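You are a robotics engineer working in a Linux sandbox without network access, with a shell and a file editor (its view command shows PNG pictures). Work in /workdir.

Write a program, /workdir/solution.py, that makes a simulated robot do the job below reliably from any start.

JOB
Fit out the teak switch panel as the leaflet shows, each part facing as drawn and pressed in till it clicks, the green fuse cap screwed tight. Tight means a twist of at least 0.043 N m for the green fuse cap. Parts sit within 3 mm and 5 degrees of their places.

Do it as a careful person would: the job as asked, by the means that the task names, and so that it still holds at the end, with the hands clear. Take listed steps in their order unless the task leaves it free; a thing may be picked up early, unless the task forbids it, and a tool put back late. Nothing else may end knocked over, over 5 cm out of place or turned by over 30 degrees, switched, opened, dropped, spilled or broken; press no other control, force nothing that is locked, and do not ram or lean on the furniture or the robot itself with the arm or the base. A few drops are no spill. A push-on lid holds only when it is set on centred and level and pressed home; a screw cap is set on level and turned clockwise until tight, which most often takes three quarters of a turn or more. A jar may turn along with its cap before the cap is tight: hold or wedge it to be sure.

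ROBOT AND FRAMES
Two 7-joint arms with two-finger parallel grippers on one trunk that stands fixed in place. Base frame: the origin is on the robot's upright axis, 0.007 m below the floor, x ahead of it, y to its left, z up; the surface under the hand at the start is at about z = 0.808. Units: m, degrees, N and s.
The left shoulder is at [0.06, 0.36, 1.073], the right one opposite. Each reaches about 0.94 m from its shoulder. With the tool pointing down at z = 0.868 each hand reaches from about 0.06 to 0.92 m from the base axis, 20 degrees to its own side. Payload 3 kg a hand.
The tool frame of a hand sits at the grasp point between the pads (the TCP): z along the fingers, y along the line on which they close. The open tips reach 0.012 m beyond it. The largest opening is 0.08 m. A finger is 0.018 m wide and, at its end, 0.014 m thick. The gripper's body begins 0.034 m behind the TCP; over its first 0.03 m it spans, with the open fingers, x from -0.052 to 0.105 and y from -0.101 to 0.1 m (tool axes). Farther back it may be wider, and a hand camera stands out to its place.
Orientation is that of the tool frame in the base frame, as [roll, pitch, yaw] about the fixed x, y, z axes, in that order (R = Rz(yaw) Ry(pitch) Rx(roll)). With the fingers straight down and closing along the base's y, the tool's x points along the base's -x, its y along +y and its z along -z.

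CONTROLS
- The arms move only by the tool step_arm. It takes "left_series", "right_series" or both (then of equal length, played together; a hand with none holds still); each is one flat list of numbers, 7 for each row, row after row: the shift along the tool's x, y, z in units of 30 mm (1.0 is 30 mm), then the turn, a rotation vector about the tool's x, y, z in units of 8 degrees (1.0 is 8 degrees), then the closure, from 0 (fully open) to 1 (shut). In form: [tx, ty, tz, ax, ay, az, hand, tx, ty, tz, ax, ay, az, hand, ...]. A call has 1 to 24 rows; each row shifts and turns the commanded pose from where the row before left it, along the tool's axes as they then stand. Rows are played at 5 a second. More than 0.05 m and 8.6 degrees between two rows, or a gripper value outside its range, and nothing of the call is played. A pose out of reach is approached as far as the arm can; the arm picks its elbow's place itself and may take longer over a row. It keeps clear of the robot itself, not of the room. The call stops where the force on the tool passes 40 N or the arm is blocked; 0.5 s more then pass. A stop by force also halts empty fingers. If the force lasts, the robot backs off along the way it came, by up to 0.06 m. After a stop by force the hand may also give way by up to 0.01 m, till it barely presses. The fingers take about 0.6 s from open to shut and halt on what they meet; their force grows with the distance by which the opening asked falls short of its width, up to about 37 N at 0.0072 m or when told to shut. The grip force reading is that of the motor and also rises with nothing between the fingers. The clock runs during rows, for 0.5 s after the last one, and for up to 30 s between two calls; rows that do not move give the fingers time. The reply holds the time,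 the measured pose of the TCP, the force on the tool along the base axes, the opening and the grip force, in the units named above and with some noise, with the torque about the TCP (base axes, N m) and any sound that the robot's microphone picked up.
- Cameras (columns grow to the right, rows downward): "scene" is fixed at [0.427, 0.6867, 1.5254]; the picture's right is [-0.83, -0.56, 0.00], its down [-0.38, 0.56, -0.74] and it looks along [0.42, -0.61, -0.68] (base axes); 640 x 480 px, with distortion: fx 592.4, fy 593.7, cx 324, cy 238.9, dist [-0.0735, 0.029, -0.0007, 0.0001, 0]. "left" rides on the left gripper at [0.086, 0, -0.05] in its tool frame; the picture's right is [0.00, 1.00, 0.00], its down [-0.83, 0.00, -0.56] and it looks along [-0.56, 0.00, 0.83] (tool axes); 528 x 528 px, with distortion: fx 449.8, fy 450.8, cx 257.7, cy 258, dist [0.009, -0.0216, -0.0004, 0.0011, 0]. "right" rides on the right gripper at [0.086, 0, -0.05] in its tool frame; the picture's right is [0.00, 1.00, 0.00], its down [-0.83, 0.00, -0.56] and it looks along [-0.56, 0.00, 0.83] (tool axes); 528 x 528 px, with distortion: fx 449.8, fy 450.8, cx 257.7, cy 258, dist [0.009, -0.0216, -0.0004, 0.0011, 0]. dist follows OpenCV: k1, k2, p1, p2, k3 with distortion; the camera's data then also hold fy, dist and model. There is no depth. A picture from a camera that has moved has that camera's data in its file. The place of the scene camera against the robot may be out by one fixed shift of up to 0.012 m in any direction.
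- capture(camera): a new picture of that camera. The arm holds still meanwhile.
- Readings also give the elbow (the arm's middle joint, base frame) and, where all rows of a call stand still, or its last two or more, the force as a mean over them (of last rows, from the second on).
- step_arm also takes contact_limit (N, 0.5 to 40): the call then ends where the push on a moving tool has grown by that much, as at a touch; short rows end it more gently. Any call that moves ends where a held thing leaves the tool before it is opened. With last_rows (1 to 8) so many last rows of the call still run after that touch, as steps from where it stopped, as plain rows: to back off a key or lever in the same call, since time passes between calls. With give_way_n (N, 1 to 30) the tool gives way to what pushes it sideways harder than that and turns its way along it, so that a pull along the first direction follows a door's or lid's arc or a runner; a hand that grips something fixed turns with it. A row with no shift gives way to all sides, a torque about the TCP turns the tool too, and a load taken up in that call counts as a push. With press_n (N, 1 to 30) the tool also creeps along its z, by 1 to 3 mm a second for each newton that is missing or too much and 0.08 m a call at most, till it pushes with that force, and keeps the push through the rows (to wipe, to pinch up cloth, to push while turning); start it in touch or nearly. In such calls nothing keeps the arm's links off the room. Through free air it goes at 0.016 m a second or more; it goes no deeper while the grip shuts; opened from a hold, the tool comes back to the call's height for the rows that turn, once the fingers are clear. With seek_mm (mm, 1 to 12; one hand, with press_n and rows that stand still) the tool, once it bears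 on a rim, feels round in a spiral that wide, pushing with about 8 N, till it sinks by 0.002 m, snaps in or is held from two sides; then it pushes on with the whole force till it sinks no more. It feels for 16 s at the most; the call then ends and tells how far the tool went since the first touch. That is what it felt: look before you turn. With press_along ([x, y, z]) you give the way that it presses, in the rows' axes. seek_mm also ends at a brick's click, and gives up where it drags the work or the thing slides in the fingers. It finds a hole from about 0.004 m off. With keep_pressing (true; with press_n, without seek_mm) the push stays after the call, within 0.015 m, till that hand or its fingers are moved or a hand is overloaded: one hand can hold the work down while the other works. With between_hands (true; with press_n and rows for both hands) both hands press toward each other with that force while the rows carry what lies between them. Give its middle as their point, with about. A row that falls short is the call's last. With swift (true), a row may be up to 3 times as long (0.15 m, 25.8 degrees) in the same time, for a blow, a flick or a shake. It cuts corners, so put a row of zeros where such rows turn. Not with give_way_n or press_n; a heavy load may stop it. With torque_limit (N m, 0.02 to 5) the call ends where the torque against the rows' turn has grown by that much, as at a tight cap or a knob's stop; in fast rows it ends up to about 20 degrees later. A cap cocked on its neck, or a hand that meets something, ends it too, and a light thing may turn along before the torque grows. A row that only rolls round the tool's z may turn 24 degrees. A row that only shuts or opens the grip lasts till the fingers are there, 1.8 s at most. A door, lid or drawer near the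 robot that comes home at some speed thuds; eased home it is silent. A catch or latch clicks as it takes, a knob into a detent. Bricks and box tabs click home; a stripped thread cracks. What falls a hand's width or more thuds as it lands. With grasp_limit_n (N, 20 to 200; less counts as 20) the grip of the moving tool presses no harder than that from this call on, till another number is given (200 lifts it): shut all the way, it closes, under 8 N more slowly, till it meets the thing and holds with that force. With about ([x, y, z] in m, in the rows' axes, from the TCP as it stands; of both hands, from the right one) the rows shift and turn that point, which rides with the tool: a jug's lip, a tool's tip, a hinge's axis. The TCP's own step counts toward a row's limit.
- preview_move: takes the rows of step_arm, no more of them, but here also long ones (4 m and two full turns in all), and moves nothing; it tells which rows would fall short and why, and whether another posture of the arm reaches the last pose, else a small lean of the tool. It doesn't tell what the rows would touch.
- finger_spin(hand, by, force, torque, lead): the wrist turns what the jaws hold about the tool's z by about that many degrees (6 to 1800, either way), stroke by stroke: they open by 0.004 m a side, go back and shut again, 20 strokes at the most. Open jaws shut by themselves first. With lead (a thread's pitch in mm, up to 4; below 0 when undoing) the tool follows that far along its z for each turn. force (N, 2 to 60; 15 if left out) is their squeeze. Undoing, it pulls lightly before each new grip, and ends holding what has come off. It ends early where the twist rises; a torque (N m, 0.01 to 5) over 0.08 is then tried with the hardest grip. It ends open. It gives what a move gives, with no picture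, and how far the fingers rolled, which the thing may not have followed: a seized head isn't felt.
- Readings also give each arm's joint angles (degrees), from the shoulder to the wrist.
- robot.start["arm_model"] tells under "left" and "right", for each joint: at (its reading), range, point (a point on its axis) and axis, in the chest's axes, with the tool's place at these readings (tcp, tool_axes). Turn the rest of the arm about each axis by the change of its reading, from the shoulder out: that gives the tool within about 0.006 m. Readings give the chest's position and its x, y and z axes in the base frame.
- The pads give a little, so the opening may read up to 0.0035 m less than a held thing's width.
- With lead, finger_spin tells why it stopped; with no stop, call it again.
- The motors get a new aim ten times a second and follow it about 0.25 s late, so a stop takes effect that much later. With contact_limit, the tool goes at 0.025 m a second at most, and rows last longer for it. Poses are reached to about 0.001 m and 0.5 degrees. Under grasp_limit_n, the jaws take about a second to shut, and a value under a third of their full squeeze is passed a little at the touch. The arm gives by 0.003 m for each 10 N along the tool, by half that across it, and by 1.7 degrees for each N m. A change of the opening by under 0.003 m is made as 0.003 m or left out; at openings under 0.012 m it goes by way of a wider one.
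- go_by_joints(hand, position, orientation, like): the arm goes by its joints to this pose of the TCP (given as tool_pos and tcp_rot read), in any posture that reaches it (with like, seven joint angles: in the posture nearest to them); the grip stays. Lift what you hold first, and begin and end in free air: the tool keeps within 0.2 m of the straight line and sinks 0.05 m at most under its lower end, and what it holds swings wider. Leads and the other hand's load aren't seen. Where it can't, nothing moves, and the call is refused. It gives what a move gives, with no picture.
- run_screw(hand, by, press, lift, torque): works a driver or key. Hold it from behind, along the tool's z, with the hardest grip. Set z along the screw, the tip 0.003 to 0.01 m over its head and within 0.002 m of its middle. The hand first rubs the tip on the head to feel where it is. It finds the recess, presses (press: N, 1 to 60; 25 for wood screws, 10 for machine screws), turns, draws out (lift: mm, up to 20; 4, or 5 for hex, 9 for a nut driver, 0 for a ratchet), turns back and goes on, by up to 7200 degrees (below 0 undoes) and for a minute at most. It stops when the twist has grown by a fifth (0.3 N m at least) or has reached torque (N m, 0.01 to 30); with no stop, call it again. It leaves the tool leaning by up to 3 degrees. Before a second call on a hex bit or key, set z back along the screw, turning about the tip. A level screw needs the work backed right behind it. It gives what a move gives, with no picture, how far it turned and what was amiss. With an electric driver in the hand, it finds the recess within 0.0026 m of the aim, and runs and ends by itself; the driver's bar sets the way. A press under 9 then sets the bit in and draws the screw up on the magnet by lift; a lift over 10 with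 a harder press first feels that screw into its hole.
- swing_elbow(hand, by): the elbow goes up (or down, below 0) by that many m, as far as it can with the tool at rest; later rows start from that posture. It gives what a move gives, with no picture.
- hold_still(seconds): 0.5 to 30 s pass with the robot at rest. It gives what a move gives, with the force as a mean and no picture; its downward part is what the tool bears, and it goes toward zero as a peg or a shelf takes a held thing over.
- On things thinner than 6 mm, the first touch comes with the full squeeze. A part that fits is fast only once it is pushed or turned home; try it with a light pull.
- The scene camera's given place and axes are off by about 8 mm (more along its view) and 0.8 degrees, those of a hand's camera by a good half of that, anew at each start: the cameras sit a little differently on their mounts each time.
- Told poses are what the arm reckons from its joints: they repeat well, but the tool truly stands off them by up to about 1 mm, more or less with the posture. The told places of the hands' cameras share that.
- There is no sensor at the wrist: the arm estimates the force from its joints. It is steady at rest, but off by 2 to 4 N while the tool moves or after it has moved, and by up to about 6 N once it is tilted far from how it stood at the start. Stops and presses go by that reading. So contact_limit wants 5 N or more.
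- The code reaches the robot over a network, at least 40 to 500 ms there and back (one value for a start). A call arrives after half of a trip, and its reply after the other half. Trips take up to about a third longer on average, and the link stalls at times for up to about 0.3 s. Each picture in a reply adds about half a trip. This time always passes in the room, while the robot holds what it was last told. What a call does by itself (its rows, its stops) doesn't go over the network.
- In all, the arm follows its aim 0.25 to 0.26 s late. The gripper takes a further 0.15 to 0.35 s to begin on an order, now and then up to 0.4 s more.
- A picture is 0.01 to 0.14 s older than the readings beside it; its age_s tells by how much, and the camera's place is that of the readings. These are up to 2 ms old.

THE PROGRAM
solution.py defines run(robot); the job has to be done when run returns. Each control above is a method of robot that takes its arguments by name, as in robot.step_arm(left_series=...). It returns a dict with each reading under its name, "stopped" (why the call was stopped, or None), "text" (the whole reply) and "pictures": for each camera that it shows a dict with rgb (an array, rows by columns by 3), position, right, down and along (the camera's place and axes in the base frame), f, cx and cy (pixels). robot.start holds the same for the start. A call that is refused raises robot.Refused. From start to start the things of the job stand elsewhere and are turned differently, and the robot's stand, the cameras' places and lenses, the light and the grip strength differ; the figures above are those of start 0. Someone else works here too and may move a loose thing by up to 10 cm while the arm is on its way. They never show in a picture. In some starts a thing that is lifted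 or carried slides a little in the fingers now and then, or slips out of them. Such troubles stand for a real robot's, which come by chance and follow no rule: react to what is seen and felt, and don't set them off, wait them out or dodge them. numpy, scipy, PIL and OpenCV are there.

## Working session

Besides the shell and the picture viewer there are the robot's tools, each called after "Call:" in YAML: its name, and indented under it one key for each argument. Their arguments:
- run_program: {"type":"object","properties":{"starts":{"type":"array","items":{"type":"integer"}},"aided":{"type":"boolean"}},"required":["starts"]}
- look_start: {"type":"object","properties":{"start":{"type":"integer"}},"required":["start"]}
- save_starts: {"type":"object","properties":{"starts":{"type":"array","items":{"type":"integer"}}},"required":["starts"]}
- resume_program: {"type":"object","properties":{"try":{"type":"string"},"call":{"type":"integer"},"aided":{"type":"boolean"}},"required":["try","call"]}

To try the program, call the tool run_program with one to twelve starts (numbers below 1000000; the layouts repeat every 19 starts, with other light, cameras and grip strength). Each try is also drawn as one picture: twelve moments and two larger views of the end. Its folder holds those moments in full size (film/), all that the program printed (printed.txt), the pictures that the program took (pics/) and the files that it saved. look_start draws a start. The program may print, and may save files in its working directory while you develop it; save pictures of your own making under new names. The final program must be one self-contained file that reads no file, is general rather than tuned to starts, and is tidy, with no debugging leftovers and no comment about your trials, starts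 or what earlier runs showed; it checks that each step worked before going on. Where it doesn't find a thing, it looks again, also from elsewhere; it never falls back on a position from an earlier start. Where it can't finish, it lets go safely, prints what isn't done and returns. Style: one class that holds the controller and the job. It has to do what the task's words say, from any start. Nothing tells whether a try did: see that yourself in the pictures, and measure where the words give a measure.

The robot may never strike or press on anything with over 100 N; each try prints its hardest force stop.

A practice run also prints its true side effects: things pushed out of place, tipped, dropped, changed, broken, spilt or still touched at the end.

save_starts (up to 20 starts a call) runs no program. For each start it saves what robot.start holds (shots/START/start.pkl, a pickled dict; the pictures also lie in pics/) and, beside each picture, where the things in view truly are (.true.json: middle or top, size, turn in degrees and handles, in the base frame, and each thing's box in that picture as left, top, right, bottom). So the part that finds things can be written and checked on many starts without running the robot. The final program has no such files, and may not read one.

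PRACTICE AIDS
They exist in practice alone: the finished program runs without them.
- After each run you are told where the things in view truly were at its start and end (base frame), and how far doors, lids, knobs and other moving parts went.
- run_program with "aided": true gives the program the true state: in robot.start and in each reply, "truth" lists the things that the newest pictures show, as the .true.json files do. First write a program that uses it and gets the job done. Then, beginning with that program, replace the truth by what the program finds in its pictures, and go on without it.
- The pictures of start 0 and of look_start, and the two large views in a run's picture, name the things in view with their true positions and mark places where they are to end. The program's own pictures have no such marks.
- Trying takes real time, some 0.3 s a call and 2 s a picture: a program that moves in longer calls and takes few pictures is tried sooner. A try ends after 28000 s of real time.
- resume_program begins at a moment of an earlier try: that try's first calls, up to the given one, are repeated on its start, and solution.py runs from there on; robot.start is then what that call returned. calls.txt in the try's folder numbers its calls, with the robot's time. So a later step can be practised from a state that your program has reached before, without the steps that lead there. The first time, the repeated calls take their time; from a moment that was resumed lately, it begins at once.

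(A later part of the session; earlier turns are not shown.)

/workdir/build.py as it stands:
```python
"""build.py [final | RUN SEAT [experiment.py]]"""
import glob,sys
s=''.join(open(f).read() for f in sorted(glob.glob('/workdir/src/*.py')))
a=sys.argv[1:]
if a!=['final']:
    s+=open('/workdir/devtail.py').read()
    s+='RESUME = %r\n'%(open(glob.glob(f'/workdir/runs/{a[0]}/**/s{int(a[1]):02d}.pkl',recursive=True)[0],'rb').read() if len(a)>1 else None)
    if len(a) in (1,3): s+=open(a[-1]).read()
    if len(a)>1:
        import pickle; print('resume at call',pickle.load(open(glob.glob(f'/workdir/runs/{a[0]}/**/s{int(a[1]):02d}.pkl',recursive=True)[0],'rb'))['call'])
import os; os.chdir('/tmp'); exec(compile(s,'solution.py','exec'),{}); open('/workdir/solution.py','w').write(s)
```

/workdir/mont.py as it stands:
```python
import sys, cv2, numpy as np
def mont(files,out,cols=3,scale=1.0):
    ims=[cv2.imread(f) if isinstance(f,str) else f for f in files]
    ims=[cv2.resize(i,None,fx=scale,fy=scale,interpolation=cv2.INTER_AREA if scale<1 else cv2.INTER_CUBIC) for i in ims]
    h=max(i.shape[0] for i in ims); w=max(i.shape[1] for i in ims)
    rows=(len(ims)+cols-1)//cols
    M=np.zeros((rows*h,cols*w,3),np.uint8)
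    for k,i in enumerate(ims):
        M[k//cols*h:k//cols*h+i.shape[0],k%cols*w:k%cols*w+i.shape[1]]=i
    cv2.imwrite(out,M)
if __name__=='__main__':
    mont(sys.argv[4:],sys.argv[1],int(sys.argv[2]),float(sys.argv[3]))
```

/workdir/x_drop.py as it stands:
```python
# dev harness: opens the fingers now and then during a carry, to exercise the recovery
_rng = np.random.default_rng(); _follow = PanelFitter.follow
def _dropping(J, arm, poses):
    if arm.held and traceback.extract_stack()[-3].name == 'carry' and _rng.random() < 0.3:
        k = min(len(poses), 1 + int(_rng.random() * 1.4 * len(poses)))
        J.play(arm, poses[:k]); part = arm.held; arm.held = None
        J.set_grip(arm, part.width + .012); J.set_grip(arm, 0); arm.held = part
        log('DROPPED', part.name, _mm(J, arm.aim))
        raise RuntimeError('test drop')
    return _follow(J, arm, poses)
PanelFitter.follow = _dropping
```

```bash
cd /workdir && cat src/f_looking.py
```

```text
    # Looking.

    def things(self, *left_out):
        """Shapes and poses of what may stand in a camera's way."""
        standing = [self.panel, self.leaflet, *self.loose, *self.fitted]
        return [(thing.form, thing.pose) for thing in standing if not any(thing is t for t in left_out)]

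    def look(self, arm):
        picture = self.call("capture", camera=arm.name)["pictures"][arm.name]
        tool = camera_pose(picture) @ inverse(arm.told_mount)
        jaw = shift(y=self.reply[arm.name + "_opening"] / 2)
        view = Record(tool=tool, pose=tool @ arm.mount, fx=picture["f"], fy=picture.get("fy", picture["f"]),
                      cx=picture["cx"], cy=picture["cy"], dist=picture.get("dist", [0] * 5), tones=None,
                      rgb=cv2.GaussianBlur(picture["rgb"].astype(np.float32), (0, 0), 0.7),
                      fingers=[(FINGER, tool @ turn("z", a) @ jaw) for a in (0, 180)])
        if self.panel:
            self.balance(arm, view)
        return view

    def balance(self, arm, view):
        """Sets a picture's colours against the cloth, or from close by against how it has looked so far."""
        cream = np.median(arm.creams, axis=0)
        view.close = view.tool[2, 3] < self.panel.pose[2, 3] + 0.11
        cloth = ground_grid(self.table, (-0.135, 0.26), (-0.385, 0.385), 4 * MM).reshape(-1, 3)
        pixels, inside = project(view, cloth)
        inside[inside] = ~hidden(cloth[inside], view.pose[:3, 3], self.things() + view.fingers)
        if inside.sum() > 1200 and not view.close:
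            cream, mean = cream_of(view.rgb, pixels[inside])
            arm.creams.append(mean)
        view.tones = tones_of(view.rgb) - np.float32(cream)
        view.tones[(view.rgb.max(-1) > 248) & (view.rgb.min(-1) > 200), 1:] = PAINTS["white"][1:3]

    def look_at(self, arm, point, facing, reach):
        """Takes a picture of a point, with the tool facing as asked or as near to that as is safe."""
        changes = list(itertools.product((0, 12, 24), range(0, 360, 45), range(-60, 61, 20), (1, 1.2, 1.5)))
        poses = []
        for tilt, toward, yaw, farther in changes:
            turned = lean(tilt, toward) @ turn("z", yaw) @ facing
            poses.append(shift(*point - apply(turned @ arm.mount, [0, 0, reach * farther])) @ turned)
        return self.look_from(arm, np.array(poses), abs(np.array(changes)) @ [0.08, 0, 0.04, 4])

    def look_from(self, arm, poses, fees):
        """Takes a picture from the best of some tool poses that the arm gets to."""
        arm.opening = OPEN
        for _ in range(3):
            costs = self.effort(arm, poses, np.full(len(poses), OPEN), moving=True) + self.qualms(arm, poses)
            if self.try_travel(arm, poses[np.argmin(costs + fees)]):
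                return self.look(arm)
        raise RuntimeError(f"the {arm.name} arm does not get to where it has to look")

    def set_room(self, pose):
        """Takes the pose in which the panel is first found, and with it that of the table and the leaflet."""
        self.panel = Record(name="panel", form=PANEL, pose=pose)
        self.table = pose @ shift(z=-PANEL_HEIGHT)
        self.leaflet = Record(form=LEAFLET, pose=self.table @ LEAFLET_PLACE)
        self.map_out()

    def move_panel(self, pose):
        """Follows the panel and what is fitted to it, where it has slid over the table."""
        gone = inverse(self.panel.pose) @ pose
        motion = self.panel.pose @ shift(*gone[:2, 3]) @ turn("z", heading(gone[:, 0])) @ inverse(self.panel.pose)
        if np.linalg.norm(apply(gone, PANEL.corners) - PANEL.corners, axis=1).max() > 1.5 * MM:
            for thing in [self.panel, *self.fitted]:
                thing.pose = motion @ thing.pose

    def find_panel(self):
        for arm, (x, y) in itertools.product(self.arms, ((0.56, 0.03), (0.5, 0.25), (0.45, -0.05))):
            self.travel(arm, shift(x, y * arm.side, arm.shoulder[2] + 0.03) @ DOWN)
            found = spot_panel(self.look(arm), np.arange(0.79, 0.92, 0.012), range(-30, 31, 3))
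            if found.support > 0.55:
                self.set_room(shift(*found.pose[:3, 3]) @ turn("z", heading(found.pose[:, 0])))
                return
        raise RuntimeError("the panel is not in sight")

    def calibrate(self, arm):
        """Measures how the hand's camera truly sits, from pictures of the panel from five sides."""
        pose, sightings = self.panel.pose, []
        toward = heading(pose[:3, 3] - arm.shoulder)
        for yaw, tilt in ((0, 20), (70, 8), (0, 0), (-70, 8), (-150, 30)):
            facing = lean(tilt, toward) @ turn("z", toward + arm.side * yaw) @ DOWN
            view = self.look_at(arm, apply(pose, [-0.015, 0, 0]), facing, 0.255)
            view.tones = None
            found = max(spot_panel(view, pose[2, 3] + np.arange(-3, 4) * 6 * MM, heading(pose[:, 0]) + np.r_[-1.5, 0, 1.5]),
                        fit(PANEL, pose, [view], (15, 15, 15, 1.5, 1.5, 4), axes=pose, reaches=(4, 2, 1.2)),
                        key=lambda result: result.support)
            if found.support > 0.6:
                doubt = np.linalg.inv(found.sharpness) + np.diag([0.3, 0.3, 0.3, 0.08, 0.08, 0.08]) ** 2
                weight = np.linalg.inv(np.linalg.cholesky(doubt))
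                sightings.append((view.tool, inverse(view.pose) @ found.pose, weight))
                arm.mount, pose = adjust_mount(arm.mount, arm.told_mount, pose, sightings)
        if len(sightings) < 3:
            raise RuntimeError(f"the {arm.name} camera does not make out the panel")
        return pose

    def survey(self):
        """Finds the panel and the loose parts anew, and looks from elsewhere while any is amiss."""
        views, ahead = [], heading(self.table[:, 0])
        for outlooks in OUTLOOKS:
            self.map_out()
            for arm in sorted(self.arms, key=lambda arm: -distance(arm.aim, arm.home)):
                for x, y, yaw, tilt in outlooks + self.chance.normal(0, [0.005, 0.005, 4, 1], (len(outlooks), 4)):
                    facing = lean(tilt, ahead) @ turn("z", ahead + arm.side * yaw) @ DOWN
                    views.append(self.look_at(arm, apply(self.table, [x, y * arm.side, 0]), facing, 0.325))
            self.follow_panel(views)
            self.gather(views)
            if not self.amiss():
                break
        self.map_out()

    def follow_panel(self, views):
        def fit_at(guess):
            return fit(assembly(len(self.fitted)), guess, plain, (8, 8, 1, 0.2, 0.2, 4), reaches=(6, 3, 1.5))

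        plain, pose = [Record(**vars(view) | {"tones": None}) for view in views], self.panel.pose
        seen = fit_at(pose)
        for view in plain:
            if seen.support < 0.45:
                guess = spot_panel(view, [pose[2, 3]], heading(pose[:, 0]) + np.arange(-30, 31, 3)).pose
                seen = max(seen, fit_at(guess), key=lambda found: found.support)
        if seen.support > 0.35:
            self.move_panel(seen.pose)

    def wanted(self):
        return [seat.name for seat in SEATS[len(self.fitted):]] + ["block"]

    def amiss(self):
        """The names of the parts that have not been made out clearly."""
        return Counter(self.wanted()[:-1]) - Counter(part.name for part in self.loose if rating(part) > 1.45)

    def gather(self, views):
        """Makes out the loose parts: where they were, at rest on the table, in the open seat, or askew."""
        known, self.loose = self.loose, []
        others, seat = self.things(), SEATS[len(self.fitted)]
        kinds = [(name, rest) for name in set(self.wanted()) for rest in rests(name)]
        guesses = [(part.name, part.pose) for part in known]
        guesses += propose(kinds, views, ground_grid(self.table, (-0.17, 0.3), (-0.42, 0.42), 3 * MM), 3 * MM, others)
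        found = [examine(name, pose, views, others) for name, pose in guesses]
        found += [examine(seat.name, self.panel.pose @ seat.place @ turn("x", tilt) @ shift(z=z), views, others, ASKEW)
                  for z in np.arange(MM, seat.entry, 3 * MM) for tilt in (-15, 0, 15)]
        self.name_parts(found, known, views)
        for name in self.amiss():
            self.loose = [part for part in self.loose if rating(part) > 1.45]
            self.map_out()
            surface = np.dstack([relief_cells(), self.relief[0] - MARGINS[0]])[::2, ::2]
            surface[inland(surface) < 0, 2] = 10
            for finds in hunt(name, apply(self.table, surface), views, self.things(), self.chance):
                found += finds
                if any(rating(part) > 1.5 and convincing(part) and self.can_lie(part) for part in finds):
                    break
            self.name_parts(found, known, views)

    def can_lie(self, part):
        """Whether a find is clear of the panel's wood, the table top and the leaflet, and does not float."""
        points = apply(part.pose, part.form.edge)
        by_panel, over = apply(inverse(self.panel.pose), points), apply(inverse(self.table), points)
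        outside = depth(PANEL.hulls[0], by_panel)
        in_row = (abs(abs(by_panel[:, 0]) - max(ROWS) * MM) < 0.024) & (by_panel[:, 2] > -0.026)
        return (in_row[outside < -2.5 * MM].all() and outside.max() > 7 * MM and inland(over.mean(0)) > 0
                and -3.5 * MM < over[:, 2].min() < (0.07 if outside.min() < 0.02 else 0.036)
                and depth(LEAFLET.hulls[0], apply(inverse(self.leaflet.pose), points.mean(0))) > 5 * MM)

    def name_parts(self, found, known, views):
        """Takes the best finds as the loose parts, and shares the wanted names out among them."""
        self.loose = []
        for part in sorted(filter(convincing, found), key=lambda part: -part.merit):
            if self.can_lie(part) and not any(overlap(part, other) for other in self.loose + self.fitted):
                self.loose.append(part)
        wanted = self.wanted()
        options = [readings(part, views, self.things(part)) for part in self.loose]
        worth = np.zeros((len(options), len(wanted)))
        for (i, named), (j, name) in itertools.product(enumerate(options), enumerate(wanted)):
            if name in named:
                stayed = any(old.name == name and distance(old.pose, named[name].pose) < 5 * MM for old in known)
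                worth[i, j] = max(named[name].merit / (named[name].sight + 300) + 0.05 * stayed, 0)
        self.loose = []
        for i, j in zip(*linear_sum_assignment(worth, maximize=True)):
            if worth[i, j] > 0.5 * worth[i].max():
                part = options[i][wanted[j]]
                part.odds = {name: min(rating(other) - rating(part), 0) for name, other in options[i].items()}
                self.loose.append(part)

    def check_neighbours(self, view, part):
        """Makes sure that the things around a part still lie as they did, and refreshes their poses."""
        for other in self.loose:
            if other is not part and distance(other.pose, part.pose) < 0.15:
                others = self.things(other) + [(part.form, part.pose)]
                seen = examine(other.name, other.pose, [view], others, (2, 2, 0.5, 1, 1, 2), (3, 1.5))
                if seen.sight > 250 and rating(seen) < 0.4:
                    raise RuntimeError(f"the {other.name} is no longer where it was")
                if seen.sight > 400 and rating(seen) > 1.7:
                    other.pose = seen.pose

    def recognise(self, view, part):
        """Corrects a part's name and facing where a close picture plainly shows otherwise."""
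        others = self.things(part)
        believed = examine(part.name, part.pose, [view], others, (1, 1, 1, 1, 1, 2), (2, 1.2))
        best = max(readings(part, [view], others, (1, 1, 1, 1, 1, 2)).values(),
                   key=lambda option: rating(option) + part.odds[option.name] * (option.name != part.name))
        if rating(best) + part.odds[best.name] < rating(believed) + 0.2 or best.name not in self.wanted():
            return True
        kin = [other for other in self.loose if other.name == best.name != part.name]
        if kin:
            mistaken = max(kin, key=lambda other: other.odds[part.name])
            mistaken.name, mistaken.form = part.name, part.form
        part.name, part.form, part.pose = best.name, best.form, best.pose
        return False

    def review(self, view, part):
        """Refreshes a part's pose from a close picture."""
        self.check_neighbours(view, part)
        seen = max((examine(part.name, shift(x * MM, y * MM) @ part.pose, [view], self.things(part),
                            (3, 3, 0.7, 1, 1, 4), (3, 2, 1.2)) for x in (-3, 0, 3) for y in (-3, 0, 3)),
                   key=lambda found: rating(found) - 30 * distance(found.pose, part.pose))
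        part.pose = seen.pose
        if not self.recognise(view, part):
            seen = examine(part.name, part.pose, [view], self.things(part))
        if rating(seen) < 1.3:
            raise RuntimeError(f"the {part.name} is no longer where it was")

    def check_hold(self, arm, view):
        """Measures how the part sits in the fingers, and tells whether that is about as it was thought to."""
        def trial(x, z, pitch, twist, freedom):
            pose = view.tool @ shift(x * MM, 0, z * MM) @ turn("y", pitch) @ turn("z", twist) @ inverse(part.grasp)
            return examine(part.name, pose, [view], (), (3, 0.7, 3, *freedom), (3, 1.5, 0.7), view.tool)

        def merit(seen):
            length, found = traced(part.form, seen.pose, view)
            slid, turned = np.linalg.norm(departure(seen.pose, expected, view.tool).reshape(2, 3), axis=1)
            doubt = (seen is not steady) + slid ** 0.5 + (turned > 2) * (1 + turned ** 0.5)
            return 2 * (found - 0.3 * length) / max(usual, length / 1.3) + 0.3 * seen.colour - 0.1 * doubt

        part = arm.held
        if self.reply[arm.name + "_opening"] < part.width - 6 * MM:
            raise RuntimeError(f"the {part.name} has left the fingers")
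        expected = view.tool @ inverse(part.grasp)
        usual = traced(part.form, expected, view)[0] + 1
        steady = examine(part.name, expected, [view], (), (1, 0.4, 0.15, 0.2, 0.15, 0.3), (1.5, 0.7),
                         view.tool @ turn("y", -55))
        trials = [steady]
        for x, z in itertools.product((-3, 0, 3), (-3, 0, 3, 6)):
            trials += [trial(x, z, 0, 0, (1, 0.3, 1)), *(trial(x, z, a, 0, (1, 4, 1)) for a in (-8, 0, 8))]
        if max(trials, key=merit).support < 0.5:
            shifts = (-12, -6, 0, 6, 12)
            wide = [*itertools.product(shifts, shifts, range(-45, 46, 15), [0]),
                    *itertools.product(shifts[1:4], shifts[1:4], (-15, 0, 15), (-20, -10, 10, 20))]
            trials += [trial(*start, (3, 5, 3)) for start in wide]
        seen = max(trials, key=merit)
        if rating(seen) < 1 or seen.support < 0.25:
            raise RuntimeError(f"the {part.name} is not made out in the fingers")
        part.pose, part.support = seen.pose, seen.support
        self.recognise(view, part)
        part.grasp = inverse(part.pose) @ view.tool
        return distance(part.pose, expected) < 2.5 * MM and angle(part.pose, expected) < 3

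    def sight(self, view, host, *carried):
        """The pose of the panel or the block, as the arm that took a close picture reckons it."""
        form = assembly(len(self.fitted)) if host is self.panel else host.form
        others = self.things(host, *self.fitted) + [(part.form, part.pose) for part in carried]
        plain = [Record(**vars(view) | {"tones": None})]
        fits = [fit(form, host.pose, plain, (1.5, 1.5, 1, 0.1, 0.1, 0.4), others, reaches=(2, 1, 0.6))]
        fits += [fit(form, host.pose @ shift(x * MM, y * MM), plain, (4, 4, 0.7, 0.1, 0.1, 3), others,
                     reaches=(3, 2, 1, 0.6)) for x in (-5, 0, 5) for y in (-5, 0, 5)]
        seen = max(fits, key=lambda found: found.support - 10 * distance(found.pose, host.pose))
        if seen.support < 0.42:
            raise RuntimeError(f"the {host.name} is no longer where it was")
        if host is self.panel:
            self.move_panel(seen.pose)
        return seen.pose

    def check_seated(self, view, part, place, entry):
        """Measures how a part stands over its place."""
        others = self.things(part)
        seen = max((examine(part.name, shift(z=z) @ place, [view], others, (1, 1, 2, 2, 2, 2), (2, 1, 0.7))
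                    for z in np.arange(MM, entry, 2 * MM)), key=rating)
        part.pose = seen.pose
        if rating(seen) < 1.25 or angle(seen.pose, place) > 8 or not self.recognise(view, part):
            raise RuntimeError(f"the {part.name} does not stand in its seat")
        return seen
```

```bash
cd /workdir && cat src/h_job.py
```

```text
    # Handling parts.

    def hover(self, arm, tool, target):
        """Takes a picture of a thing from a little above and behind a tool pose."""
        poses = np.array([shift(z=up * MM) @ tool @ shift(z=-back * MM)
                          for up in (20, 35, 50, 70, 100) for back in (10, 25, 40, 55, 75)])
        seen = apply_each(np.linalg.inv(poses @ arm.mount), apply(target.pose, [target.form.middle]))[:, 0]
        self.map_out()
        return self.look_from(arm, poses, 20 * (seen[:, 1] / seen[:, 2]) ** 2 + 30 * seen[:, 2])

    def straddle(self, arm, part, tool):
        """Lowers the fingers round a part, as narrow and as far to one side as its neighbours ask for."""
        width = opening_for(tool, apply(part.pose, part.form.corners))
        asides, savings = np.array([(0, 0), (0, 2), (0, 4), (-1, 2), (1, 2), (-1, 3.5), (1, 3.5)]).T * MM
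        tools, openings = np.array([tool @ shift(y=y) for y in asides]), np.minimum(width - savings, OPEN)
        gaps = np.full(len(tools), 4 * MM)
        for form, pose in self.things(part):
            points = apply_each(inverse(pose) @ tools, finger_points(openings))
            gaps = np.min([gaps, *(depth(hull, points).min(1) for hull in form.hulls)], axis=0)
        best = np.argmax(gaps - 0.5 * (abs(asides) + savings / 2))
        arm.opening = openings[best]
        self.travel(arm, shift(z=0.028) @ tools[best])
        if self.ease(arm, tools[best], 3 * MM) > 4 * MM:
            raise RuntimeError(f"the fingers met something over the {part.name}")

    def pick(self, plan):
        """Picks a part up, unless a close look shows that a new plan is needed."""
        arm, part = plan.arm, plan.part
        name, planned = part.name, part.pose
        self.review(self.hover(arm, plan.pick, part), part)
        if part.name != name or distance(part.pose, planned) > 3 * MM or angle(part.pose, planned) > 8:
            return False
        tool = part.pose @ inverse(planned) @ plan.pick
        self.straddle(arm, part, tool)
        self.set_grip(arm, 0)
        width = self.reply[arm.name + "_opening"]
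        if width < plan.width / 2:
            raise RuntimeError(f"the fingers missed the {name}")
        error = departure(self.tool(arm), tool, tool) * [1, 0, 1, 0, 1, 0] * UNITS
        part.grasp, part.width, part.picked, arm.held = plan.grasp @ nudge(error), width + MM, tool, part
        self.loose = [other for other in self.loose if other is not part]
        self.sounds = ""
        if self.on_panel(part) and self.ease(arm, shift(z=0.02) @ tool, 2 * MM) > 3 * MM:
            self.ease(arm, tool, 2 * MM)
            self.release(arm)
            self.balks = 0
            raise RuntimeError(f"the {name} does not come out of the panel")
        self.lift(arm, tool[2, 3] + 0.03 - arm.aim[2, 3])
        self.check_hold(arm, self.look(arm))
        return True

    def release(self, arm):
        part = arm.held
        part.pose = self.tool(arm) @ inverse(part.grasp)
        arm.aim = self.tool(arm)
        self.set_grip(arm, opening_for(part.grasp, part.form.corners))
        arm.held = None
        self.loose.append(part)
        self.lift(arm, 0.04)

    def carry(self, arm, direct):
        """Takes the held part to its seat, or to a place for a new grip."""
        part, misses = arm.held, 0
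        for _ in range(7):
            seat = self.seat_for(part)
            plan = self.plan(part, seat, arm, direct and misses < 3 and seat is SEATS[len(self.fitted)])
            if plan.cost >= HIT:
                break
            host, entry = self.host_of(plan, seat)
            on_host = host and inverse(host.pose) @ plan.place
            if not self.try_travel(arm, shift(z=entry + 0.016) @ plan.place @ part.grasp):
                continue
            view = self.look(arm)
            if not self.check_hold(arm, view) or part.name != seat.name:
                continue
            if host is None:
                self.check_neighbours(view, part)
                return self.put_down(arm, plan.place)
            if self.insert(arm, self.sight(view, host, part) @ on_host, entry, misses):
                return self.release(arm)
            misses += 1
        raise RuntimeError(f"the {part.name} does not go to its place in this grip")

    def host_of(self, plan, seat):
        """What the part is to be stuck into, if anything, and how deep."""
        if plan.final:
            return self.panel, seat.entry
        if plan.place[2, 3] - self.table[2, 3] > 0.012 and plan.part.name in BLOCK_HOLES and plan.place[2, 2] > 0.99:
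            return next(part for part in self.loose if part.name == "block"), seat.entry
        return None, 0

    def put_down(self, arm, place):
        if self.ease(arm, place @ arm.held.grasp, 2 * MM) > 4 * MM:
            raise RuntimeError(f"something lies where the {arm.held.name} was to be set down")
        self.release(arm)

    def insert(self, arm, place, entry, misses):
        """Feeds the held part in, as deep as the hand has room; tells whether it went in."""
        def entered():
            return rim[2, 3] - self.tool(arm)[2, 3] > min(depth - 1.5 * MM, 0.3 * entry + 1.5 * MM)

        part = arm.held
        rim = shift(z=entry) @ place @ part.grasp
        depths = np.arange(4 * MM, entry, MM / 2)
        costs = self.effort(arm, np.array([shift(z=-depth) @ rim for depth in depths]),
                            np.full(len(depths), opening_for(part.grasp, part.form.corners)))
        depth = depths[costs < costs[0] + 3].max(initial=depths[0])
        self.ease(arm, shift(z=4 * MM) @ rim, 3 * MM)
        if self.tool(arm)[2, 3] - rim[2, 3] < 6 * MM:
            self.steer(arm, shift(z=4 * MM) @ rim)
            self.ease(arm, shift(z=-4 * MM - depth) @ arm.aim, MM)
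            if misses and not entered():
                self.play(arm, [arm.aim] * 3, press_n=8, seek_mm=3, press_along=list(-arm.aim[2, :3]))
                arm.aim = self.tool(arm)
        if entered():
            return True
        self.lift(arm, 0.012)
        return False

    def drag(self, part):
        """Draws a part that is awkward to pinch over the cloth; tells whether it has set about that."""
        plan, planned = self.plan_drag(part), part.pose
        if plan is None:
            return False
        arm = plan.arm
        self.review(self.hover(arm, plan.tool, part), part)
        if distance(part.pose, planned) < 3 * MM:
            arm.opening = 0
            self.travel(arm, shift(z=0.015) @ plan.tool)
            if self.ease(arm, shift(z=-6 * MM) @ plan.tool, MM) > 9 * MM:
                raise RuntimeError(f"the fingers met something over the {part.name}")
            self.play(arm, straight(arm.aim, plan.motion @ arm.aim, 4 * MM), press_n=5, press_along=list(-arm.aim[2, :3]))
            arm.aim, part.pose = self.tool(arm), plan.motion @ part.pose
            self.lift(arm, 0.04)
        return True

    def rake(self, part):
        """Draws a part that is out of reach nearer with a cover frame."""
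        plans = [self.plan_rake(part, frame) for frame in self.loose if frame.name == "cover frame" != part.name]
        plan = min(plans, key=lambda plan: plan.cost, default=Record(cost=HIT))
        if plan.cost >= HIT:
            raise RuntimeError(f"the {part.name} cannot be taken hold of")
        if self.pick(plan):
            arm, frame = plan.arm, plan.part
            self.map_out()
            self.travel(arm, shift(z=0.04) @ plan.place @ frame.grasp)
            view = self.look(arm)
            self.check_hold(arm, view)
            self.check_neighbours(view, frame)
            if self.ease(arm, shift(z=2 * MM) @ plan.place @ frame.grasp, 2 * MM) > 3 * MM:
                raise RuntimeError(f"the cover frame does not go round the {part.name}")
            self.ease(arm, plan.motion @ arm.aim, 3 * MM)
            self.put_down(arm, shift(z=-2 * MM) @ arm.aim @ inverse(frame.grasp))
            self.survey()

    def come_over(self, seat, part, tips, opening):
        """Brings a hand over a part in its seat and checks the part; gives the arm and the best tool pose."""
        place = self.panel.pose @ seat.place
        self.map_out(part)
        costs = [self.effort(arm, shift(z=seat.loose) @ place @ tips, np.full(len(tips), opening))
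                 + [angle(arm.aim, place @ tip) / 100 + 8 * (1 + tip[2, 2]) for tip in tips]
                 + 2 * distance(arm.aim, place) + self.qualms(arm, place @ tips) for arm in self.arms]
        arm, tip = np.unravel_index(np.argmin(costs), np.shape(costs))
        arm, tip = self.arms[arm], tips[tip]
        view = self.hover(arm, shift(z=part.pose[2, 3] - place[2, 3]) @ place @ tip, part)
        place = self.sight(view, self.panel) @ seat.place
        self.check_seated(view, part, place, seat.entry)
        arm.opening = opening
        return arm, place @ tip, part.pose[2, 3] - place[2, 3]

    def press(self, seat, part):
        """Presses a part home with the fingertips."""
        opening, height = (v * MM for v in PRESS_SPOTS.get(part.name, (0, part.form.high[2] / MM)))
        tips = fingertips(range(90, 450, 180 if part.name in ("cover frame", "bell push") else 15), 30)
        arm, tool, proud = self.come_over(seat, part, shift(z=height + 0.01) @ tips, opening)
        self.follow(arm, straight(arm.aim, shift(z=proud) @ tool, 0.01))
        self.ease(arm, shift(z=-0.014) @ tool, 1.5 * MM)
        for _ in range(14):
            force = np.array(self.reply[arm.name + "_force"])
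            if "snap" in self.sounds or force[2] > 35:
                break
            self.play(arm, [shift(*(force - [0, 0, 42]) / [6, 6, 9] * MM) @ arm.aim] * 2)
        self.lift(arm, 0.04)
        if "snap" not in self.sounds:
            self.balks += 1
            raise RuntimeError(f"the {part.name} did not click")

    def screw(self, seat, part):
        """Turns the cap till the twist stops it, and makes sure with a new grip."""
        tips = np.array([shift(z=18 * MM) @ lean(tilt, toward) @ turn("z", yaw) @ DOWN for yaw in range(0, 360, 15)
                         for tilt, toward in [(0, 0), *itertools.product((2, 4, 6), range(-30, 31, 30))]])
        arm, tool, proud = self.come_over(seat, part, tips, 30 * MM)
        self.follow(arm, straight(arm.aim, shift(z=0.02) @ tool, 0.01))
        self.steer(arm, shift(z=proud) @ tool)
        rolled = []
        while len(rolled) < 5 and self.ask("finger_spin", arm, by=720, force=15, torque=TWIST, lead=1.5):
            rolled.append(self.reply["fingers rolled"])
            if "rose to the torque" in self.reply["text"] and len(rolled) > 1 and rolled[-1] < 20:
                self.set_grip(arm, 30 * MM)
                self.lift(arm, 0.03)
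                if self.come_over(seat, part, tips, 30 * MM)[2] < MM:
                    return
                break
        self.balks += 1
        raise RuntimeError("the fuse cap did not screw down tight")

    # The job.

    def seat_for(self, part):
        return next(seat for seat in SEATS[len(self.fitted):] if seat.name == part.name)

    def on_panel(self, part):
        return (abs(apply(inverse(self.panel.pose) @ part.pose, part.form.middle)[:2]) < PANEL.high[:2]).all()

    def stands_in(self, seat, part):
        off = inverse(self.panel.pose @ seat.place) @ part.pose
        return (part.name == seat.name and np.linalg.norm(off[:2, 3]) < 4 * MM and off[2, 3] < seat.entry - 2 * MM
                and min(angle(off, alike) for alike in symmetries(part.name)) < 11)

    def far_off(self, part):
        return min(np.linalg.norm(apply(part.pose, part.form.middle) - arm.shoulder) for arm in self.arms) > 0.9

    def choose(self, seat):
        """The plan for the handiest part for a seat.

        Parts that have strayed onto the panel come first, and so do far ones while a frame is there to rake with.
        """
        parts = [part for part in self.loose if self.on_panel(part) and part.name != "block"]
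        if seat.name == "cover frame":
            parts = parts or [part for part in self.loose if self.far_off(part) and part.name in SMALL]
        parts = parts or [part for part in self.loose if part.name == seat.name]
        if not parts:
            raise RuntimeError(f"no {seat.name} is in sight")
        plans = []
        for part in sorted(parts, key=lambda part: part.pose[0, 3] - part.pose[2, 2]):
            if all(plan.cost > 8 for plan in plans):
                plans.append(self.plan(part, self.seat_for(part), direct=part.name == seat.name and self.balks < 2))
        return min(plans, key=lambda plan: plan.cost)

    def bring(self, seat):
        """Brings a part into a seat, loosely. One that has twice not gone home is taken out for a fresh start."""
        for _ in range(14):
            for part in self.loose:
                if self.stands_in(seat, part) and self.balks < 2:
                    return part
            plan = self.choose(seat)
            if self.drag(plan.part):
                continue
            if plan.cost >= HIT:
                self.rake(plan.part)
            elif self.pick(plan):
                direct, self.balks = self.balks < 2, 0
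                self.carry(plan.arm, direct)
        raise RuntimeError(f"the {seat.name} does not come to lie well")

    def free_hands(self):
        """Lifts the hands clear, and sets down what they still hold."""
        for arm in self.arms:
            part, arm.held, arm.aim = arm.held, None, self.tool(arm)
            if part is None and arm.opening == 0:
                self.set_grip(arm, self.reply[arm.name + "_opening"] + PLAY)
            self.lift(arm, max(self.table[2, 3] + 0.115 - arm.aim[2, 3], 0))
            self.set_grip(arm, arm.opening)
            if part and self.reply[arm.name + "_opening"] > 2 * MM:
                arm.held = part
                self.set_aside(arm)

    def set_aside(self, arm):
        """Sets the held part down by feel on a bare spot, if it can be done, the way up that it was found."""
        part = arm.held
        self.map_out()
        reach = apply(inverse(part.grasp), part.form.edge[::4])
        poses = np.array([shift(*apply(self.table, [*spot, 0.025])) @ turn("z", yaw) @ rigid(facing[:3, :3], [0, 0, 0])
                          for facing in (part.picked, DOWN) for spot in self.free_spots() for yaw in range(0, 360, 20)])
        shadow = apply_each(inverse(self.table) @ poses, reach) * [1, 1, 0] + [0, 0, 14.5 * MM]
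        costs = self.effort(arm, poses, np.full(len(poses), part.width + 2 * PLAY)) + np.linspace(0, 8, len(poses))
        costs += nearness(self.relief, shadow, (HIT, HIT, BARRED, 2)) + BARRED * (inland(shadow).min(1) < 0.02)
        for _ in range(4):
            pose = poses[np.argmin(costs + 2 * self.qualms(arm, poses))]
            if self.try_travel(arm, shift(z=0.09) @ pose):
                if self.ease(arm, shift(z=-0.015) @ pose, 3 * MM) < 0.04:
                    self.set_grip(arm, part.width + 2 * PLAY)
                    arm.held = None
                    return self.lift(arm, 0.09)
                self.lift(arm, 0.03)
            arm.mishaps.append(pose)
        raise RuntimeError(f"there is no room to set the {part.name} down")

    def fill(self, seat):
        """Fits a part in a seat. After any trouble it takes stock of the table and goes on from there."""
        self.sounds, self.balks = "", 0
        for attempt in range(ATTEMPTS):
            try:
                if attempt or not self.loose:
                    self.free_hands()
                    self.survey()
                part = self.bring(seat)
                (self.screw if seat.name == "fuse cap" else self.press)(seat, part)
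            except (RuntimeError, self.robot.Refused) as trouble:
                print(f"Trouble: {trouble}.")
                for arm in self.arms:
                    if distance(arm.aim, arm.home) > 0.02:
                        arm.mishaps.append(arm.aim)
            else:
                part.pose = self.panel.pose @ seat.place
                self.loose = [other for other in self.loose if other is not part]
                self.fitted.append(part)
                for arm in self.arms:
                    arm.mishaps.clear()
                return
        raise RuntimeError(f"the {seat.name} could not be fitted")

    def get_ready(self):
        self.find_panel()
        poses = [self.calibrate(arm) for arm in self.arms]
        self.set_room(poses[0] @ nudge(departure(*poses[::-1], poses[0]) * UNITS / 2))

    def withdraw(self):
        """Lets go of what is held, and takes both hands clear of the work."""
        for arm in self.arms:
            if arm.held:
                self.ease(arm, shift(z=self.table[2, 3] - arm.aim[2, 3]) @ arm.aim, 3 * MM)
                self.release(arm)
        for arm in self.arms:
            self.go_home(arm)

    def work(self):
        try:
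            if self.panel is None:
                self.get_ready()
            for seat in SEATS[len(self.fitted):]:
                self.fill(seat)
        except (RuntimeError, self.robot.Refused) as trouble:
            print(f"Stopping: {trouble}.")
        for step in (self.free_hands, self.withdraw) if self.panel else ():
            try:
                step()
            except (RuntimeError, self.robot.Refused) as trouble:
                print(f"Trouble: {trouble}.")
        left = self.wanted()[:-1]
        print(f"Not fitted: {', '.join(left)}." if left else "All parts have clicked home and the fuse cap is tight.")


def run(robot):
    PanelFitter(robot).work()
```

```bash
cd /workdir && sed -n '/== seat 0/,/== seat 2/p' runs/029_start22/log.txt | grep -v "^ *#.* CL .*op [0-9.]* $" | grep -v "swing_elbow\|go_by_joints" | cut -c1-200
```

```text
== seat 0 pilot lamp #39 cpu 6
 survey: missing {}  #81 cpu 44
  pick #81 right pilot lamp [ -85.1 -179.4   11. ] cost 11.2 w 45/61 30v > 55 final tcp [ 0.  13.8 10.9]
   review #84 pilot lamp [-0.5  0.9 -0.8 -0.2 -0.   0.3] sup 0.70 col 0.88 
   hold #90 [-0.2 -0.5 -0.2  0.2 -0.  -0.1] sup 0.58 op 45.0 ERR [ 1.1  2.1 -0.9] tilt -0
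   hold #95 [-0.2  0.1 -0.1  0.5 -1.5 -0.9] sup 0.66 op 45.0 ERR [-2.7 -1.3 -1.7] tilt -12
   sight panel [-0.42, -0.82, -0.17, -0.02, 0.0, -0.08] sup 0.27 n 168
   insert #95 57
    steer #102 [787.4  14.2 885.6] [0.19, -0.38, 0.59, -0.01, 0.15, 0.18]
    #103  r CL [786.9  13.6 877. ] F [-1.3 -0.7  1.2] op 45.0 TOUCH16
   MISS
   hold #108 [ 0.  0.  0.  0. -0. -0.] sup 0.65 op 45.0 ERR [-3.  -0.6 -1.9] tilt -13
   sight panel [-0.18, -0.85, -0.44, -0.02, 0.01, -0.06] sup 0.27 n 160
   insert #108 57
    steer #115 [787.6  14.2 885.3] [-0.51, 0.05, -0.42, 0.18, -0.21, -0.28]
    #116  r CL [787.   14.  876.9] F [-1.  -1.2  1.5] op 45.0 TOUCH14
    #118  r {'press_n': 8, 'seek_mm': 3} [785.5  13.5 870.5] F [-2.9 -1.4 10. ] op 45.0 the right tool went since the first touch: [-0.0015, -0.0006, -0.0067]
 press #120
  sight panel [0.0, -0.0, 0.15, 0.0, 0.04, -0.0] sup 0.51 n 460
  !! check_seated #126 the pilot lamp does not stand in its seat
 survey: missing {} pilot la 43,80,60 up1.0 r1.54 #169 cpu 100
  pick #169 left pilot lamp [42.7 79.6 60.3] cost 0.5 w 22/31 7v > 10 final tcp [0.6 0.  8.7]
   review #172 pilot lamp [ 0.3  0.3  0.4 -0.1 -0.   0.6] sup 0.70 col 0.53 
   hold #179 [-0.5  0.1 -0.7 -0.1  0.   0. ] sup 0.65 op 21.6 
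   hold #183 [ 0.3 -0.  -0.2 -0.5  1.  -0. ] sup 0.74 op 21.6 
   sight panel [0.02, 0.63, 0.56, -0.04, 0.05, 0.03] sup 0.23 n 384
   insert #183 9
    steer #190 [790.6  28.7 883.3] [-0.09, -0.27, -0.42, -0.19, 0.13, 0.07]
 press #193
  sight panel [0.15, 0.59, 0.74, -0.02, 0.09, 0.0] sup 0.31 n 643
  seated #197 [ 0.3  0.1  8.1 -0.2  0.7  0.1] sup 0.75 col 0.86
  #199  l CL [794.9  28.4 883.3] F [0.7 0.7 1.6] op 0.0 TOUCH13
  #202  l  [795.8  28.8 883.2] F [-1.1  1.2 12. ] op 0.0 
  #203  l  [795.6  28.6 881.1] F [-2.2  1.9 14. ] op 0.0 
  #204  l  [795.4  28.7 877.5] F [-2.3  2.2 12.8] op 0.0 
  #205  l  [795.4  28.8 876.2] F [-1.   1.4 15.5] op 0.0 heard: snap
== seat 1 fuse holder #206 cpu 105
  pick #206 right fuse holder [  86.2 -186.4   10.8] cost 17.7 w 33/42 6 > 5 [  21.8 -286.7   11. ] tcp [ 0.  16.  -5.5]
   review #211 fuse holder [ 0.7  0.  -0.8 -0.1 -0.2 -0.2] sup 0.72 col 0.79 
   hold #217 [ 0.   0.2 -0.   0.  -0.   0. ] sup 0.58 op 32.0 
   hold #220 [ 0.  -0.   0.   0.1 -0.   0.1] sup 0.55 op 32.0 
   put #220 [  23.2 -286.7   11. ] up 0.1 5
  pick #223 right fuse holder [  22.6 -286.2   10.6] cost 3.9 w 45/54 30v > 55 final tcp [ 0.   7.7 10.9]
   review #226 fuse holder [-0.5  0.6 -0.3 -0.8  0.2  0. ] sup 0.76 col 0.78 
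   hold #232 [ 1.8  0.6 -1.5  0.4  0.  -0.4] sup 0.77 op 44.3 
   hold #236 [ 0.1  0.   0.1 -0.1 -0.   0.1] sup 0.63 op 44.3 ERR [ 0.4 -0.2  1.9] tilt -3
   sight panel [-0.17, -0.18, -0.34, 0.0, 0.06, -0.14] sup 0.21 n 400
   insert #236 55
    steer #243 [789.5  -3.2 884.1] [-0.1, -0.55, -0.1, -0.03, 0.43, -0.16]
    #244  r CL [789.7  -3.3 882.8] F [-0.7 -0.6  1.1] op 44.3 TOUCH8
   MISS
   hold #249 [-0.   0.1  0.  -0.1 -0.   0. ] sup 0.64 op 44.3 ERR [ 0.8 -0.   2.3] tilt -3
   sight panel [-0.2, -0.1, -0.42, 0.01, 0.06, -0.13] sup 0.18 n 361
   insert #249 55
    steer #256 [789.4  -3.1 884.1] [0.59, -0.63, -0.36, 0.03, -0.1, 0.11]
    #257  r CL [790.   -2.9 872.6] F [-0.5  0.8  2.1] op 44.3 TOUCH17
    #259  r {'press_n': 8, 'seek_mm': 3} [788.5  -7.3 866.8] F [ 2.  -7.4  8.5] op 44.3 the right tool went since the first touch: [-0.0014, -0.0046, -0.0057]
  pick #261 right fuse holder [45.  52.  54.1] cost 1.2 w 45/54 31 > 30 final tcp [0.  2.1 9.1]
   review #265 fuse holder [-0.5  0.7 -0.5  0.2  0.1 -0.4] sup 0.57 col 0.90 
   #270  r CL [789.1  -0.  867.1] F [-2.6 -0.6  1.4] op 44.3 TOUCH4
  !! pick #274 the fuse holder does not come out of the panel
 survey: missing {}  #318 cpu 170
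 press #318
  sight panel [0.37, 0.56, 0.68, -0.06, 0.04, 0.14] sup 0.15 n 593
  seated #321 [-2.   0.2  8.  -0.5  0.5 -0.1] sup 0.55 col 0.79
  #323  l CL [792.3   0.6 880.5] F [-0.6  0.1  1.9] op 0.0 TOUCH13
  #325  l  [792.7   0.5 880.5] F [-1.6  0.9  6.8] op 0.0 
  #326  l  [792.7   0.5 880.5] F [-1.5  0.4 12.2] op 0.0 
  #327  l  [793.3   0.3 880.5] F [-2.1  1.8 17.5] op 0.0 
  #328  l  [792.8   0.3 878.2] F [-2.3  1.6 16.4] op 0.0 
  #329  l  [792.7   0.6 874.8] F [ 0.6  0.3 16.1] op 0.0 heard: snap
== seat 2 switch #330 cpu 170
```

```bash
cd /workdir && cat dev.py | head -70; cat t_view.py; python - <<'E'
import cv2,numpy as np
R='runs/029_start22/'
ims=[cv2.imread(R+f) for f in ('o0090_hold.jpg','o0095_hold.jpg','o0236_hold.jpg','o0979_hold.jpg')]
a=[cv2.resize(i[100:400,250:550],None,fx=2,fy=2) for i in ims[:3]]+[cv2.resize(ims[3],(600,600))]
cv2.imwrite('/tmp/a.png',np.vstack([np.hstack(a[:2]),np.hstack(a[2:])]))
E
```

```text
import glob,pickle,time,json,sys
_src=''.join(open(f).read() for f in sorted(glob.glob('/workdir/src/*.py'))); open('/tmp/all.py','w').write(_src); exec(compile(_src,'/tmp/all.py','exec'))
from mont import mont
np.set_printoptions(precision=3,suppress=True,linewidth=170)
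def draw(view,things,im=None,others=(),s=1):
    if im is None: im=cv2.resize((255*(np.clip(view.rgb[...,::-1],0,255)/255)**.8).astype(np.uint8),None,fx=s,fy=s,interpolation=cv2.INTER_CUBIC)
    for form,pose in things:
        i,p,px,n=visible_edges(form,pose,view,others)
        for a in (px+.5)*s-.5: cv2.circle(im,tuple((a*16).round().astype(int)),8,(255,0,255),-1,cv2.LINE_AA,4)
    return im
def flip(im): return im[::-1,::-1].copy()
def campose(c):
    U,_,V=np.linalg.svd(np.array([c['right'],c['down'],c['along']]).T)
    return rigid(U@V,c['position'])
def mkview(c,mount):
    return Record(tones=None,close=False,hand=c['hand'],tool=c['T'],pose=c['T']@mount,rgb=cv2.GaussianBlur(c['rgb'].astype(np.float32),(0,0),.7),fx=c['f'],fy=c['fy'],cx=c['cx'],cy=c['cy'],dist=c['dist'],fingers=[(FINGER,c['T']@turn('z',a)@shift(y=c['opening']/2)) for a in (0,180)])
NAMES={'pilot lamp module':'pilot lamp','fuse holder module':'fuse holder','white switch module':'switch','fan regulator module':'regulator','red main switch module':'main switch','grey blank module':'blank','socket module':'socket','blue bell push module':'bell push','blue cover frame':'cover frame','green fuse cap':'fuse cap','black regulator knob':'knob','yellow socket guard':'socket guard'}
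def truepose(t):
    n=NAMES[t['name']]
    return n,shift(*t['centre'])@turn('z',t['yaw']+90)@turn('x',-t.get('tilt',0))@shift(*-SHAPES[n].middle)
def load(n):
    S=pickle.load(open(f'/workdir/sur/{n}.pkl','rb')); cal=pickle.load(open('/workdir/cal.pkl','rb'))[n]
    V=[mkview(c,cal[c['hand']][0]) for c in S]
    tr={(t['name'],tuple(t['centre'])):t for c in S for t in c['truth'] or []}
    return V,cal,list(tr.values())
def crop(v,things,c,half=60,s=3,text='',others=()):
    px,ins=project(v,np.array(c)[None]); u,w=px[0].round().astype(int)
    im=draw(v,things,s=s,others=others); im=cv2.copyMakeBorder(im,*[half*s]*4,cv2.BORDER_CONSTANT)
    im=flip(im[w*s:(w+2*half)*s,u*s:(u+2*half)*s])
    cv2.putText(im,text,(3,14),0,.5,(0,255,255),1); return im
def sees(v,c,m=45):
    px,ins=project(v,np.array(c)[None]); return ins[0] and (px[0]>m).all() and px[0,0]<528-m and px[0,1]<380
def ortho(V,P,z,xr=(-.22,.36),yr=(-.5,.5),step=.0016):
    g=ground_grid(P@shift(z=z),xr,yr,step); st=[]
    for v in V:
        px,ins=project(v,g); ins&=~((px[...,1]>370)&(abs(px[...,0]-264)>130))
        c=sample(v.rgb,px); c[~ins]=np.nan; st.append(c)
    import warnings; warnings.simplefilter('ignore')
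    im=np.nan_to_num(np.nanmedian(st,0))[...,::-1].astype(np.uint8)
    for x in np.arange(-.2,.36,.1): im[int((x-xr[0])/step),::4]=(0,255,0)
    for y in np.arange(-.4,.41,.1): im[::4,int((y-yr[0])/step)]=(0,255,0)
    return flip(im)
def ray(v,u,w):
    d=cv2.undistortPoints(np.array([[[u,w]]],float),np.array([[v.fx,0,v.cx],[0,v.fy,v.cy],[0,0,1]]),np.array(v.dist,float))[0,0]
    return v.pose[:3,:3]@np.r_[d,1]
def tune(make,dims,cases,steps=(1,.5,.25),freedom=(2,2,2,1,1,2)):
    dims=list(dims)
    def sc(d,keep=False):
        f=make(*d); r=[fit(f,c[0],c[1],list(freedom),c[2],reaches=(1.2,)) for c in cases]
        if keep:
            for c,x in zip(cases,r): c[0]=x.pose
        return np.mean([x.support for x in r])
    for st in steps:
        best=sc(dims,True)
        for i in range(len(dims)):
            for sg in (1,-1):
                while 1:
                    d=list(dims); d[i]+=sg*st; s=sc(d)
                    if s<=best: break
                    best,dims=s,d
        print(np.round(dims,2),round(best,3))
    return dims
def room(P):
    G=P@shift(z=-PANEL_HEIGHT)
    return G,[(PANEL,P),(LEAFLET,G@shift(.132,0,.005)@turn('y',-70))]
def tone(v,G,fixed):
    g=ground_grid(G,(-.135,.26),(-.385,.385),.005).reshape(-1,3)
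    px,ins=project(v,g); ins[ins]=~hidden(g[ins]+[0,0,.001],v.pose[:3,3],fixed+v.fingers)
    v.tones=tones_of(v.rgb)-cream_of(v.rgb,px[ins])[0]; v.tones[(v.rgb.max(-1) > 248) & (v.rgb.min(-1) > 200), 1:] = PAINTS['white'][1:3]
def reload(run,call):
"""t_view.py run:call ...  -> /tmp/a.png with everything the program believed"""
from dev import *
ims=[]
for a in sys.argv[1:]:
    run,call=a.split(':'); run=run.replace('_','_start') if 'start' not in run else run
    J,arm,v=reload(run,int(call))
    th=J.things(J.leaflet)+([(arm.held.form,v.tool@inverse(arm.held.grasp))] if arm.held else [])
    im=draw(v,[])
    for t in th: draw(v,[t],im,[o for o in th if o is not t])
    im=flip(im); cv2.putText(im,a,(3,20),0,.6,(0,255,255),2); ims.append(im)
mont(ims,'/tmp/a.png',min(4,len(ims)),.8 if len(ims)>3 else 1)
```

View /tmp/a.png

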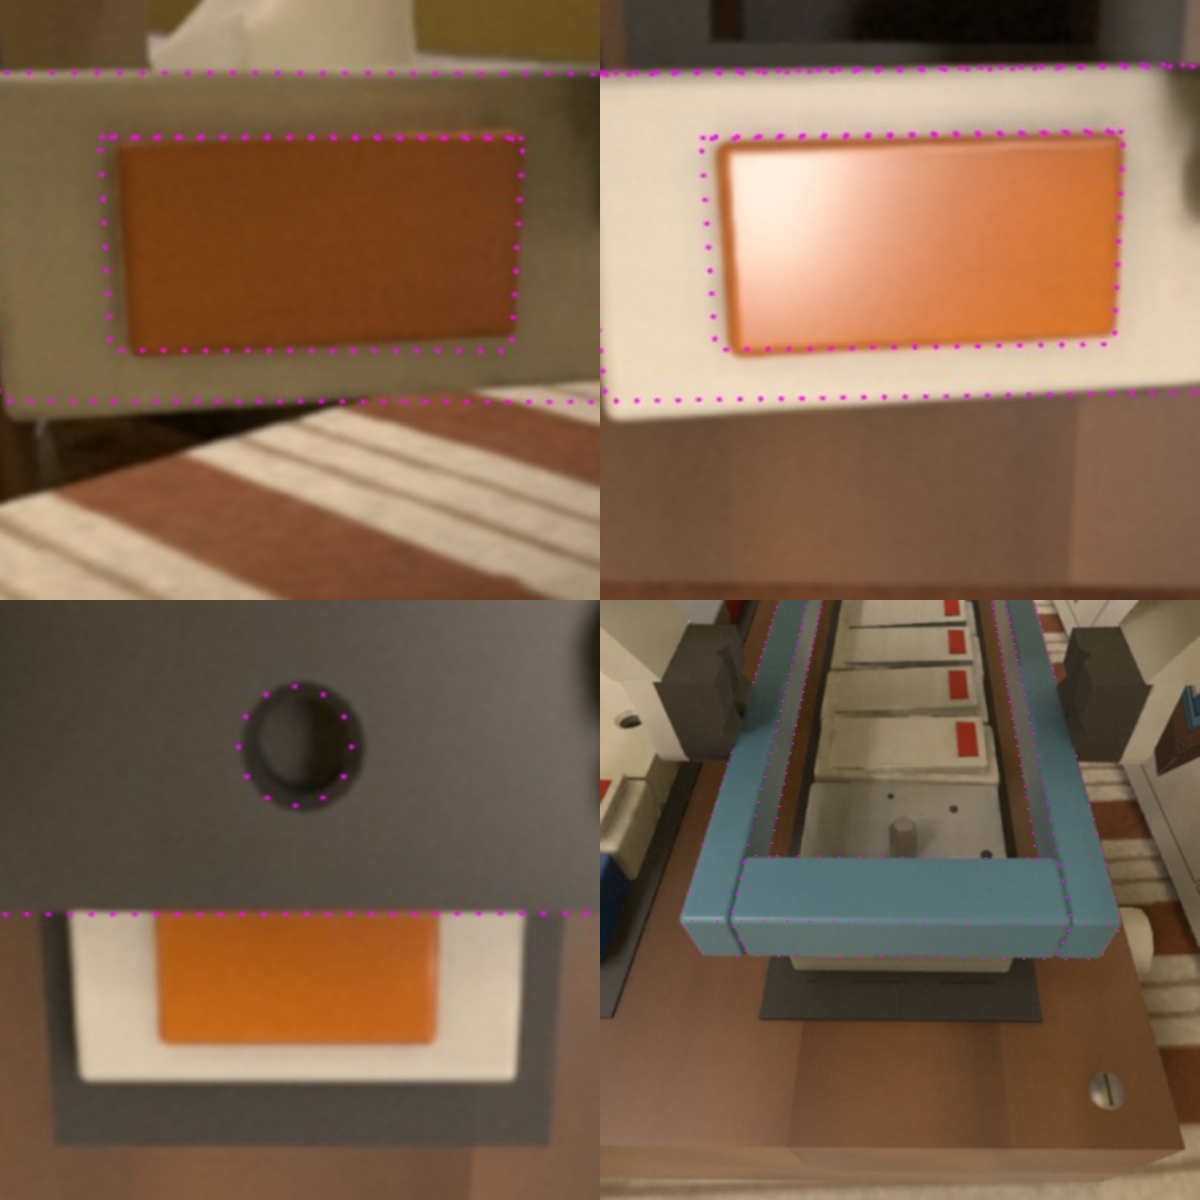

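```bash
cd /workdir && python build.py x_drop.py
```

```text
(no output)
```

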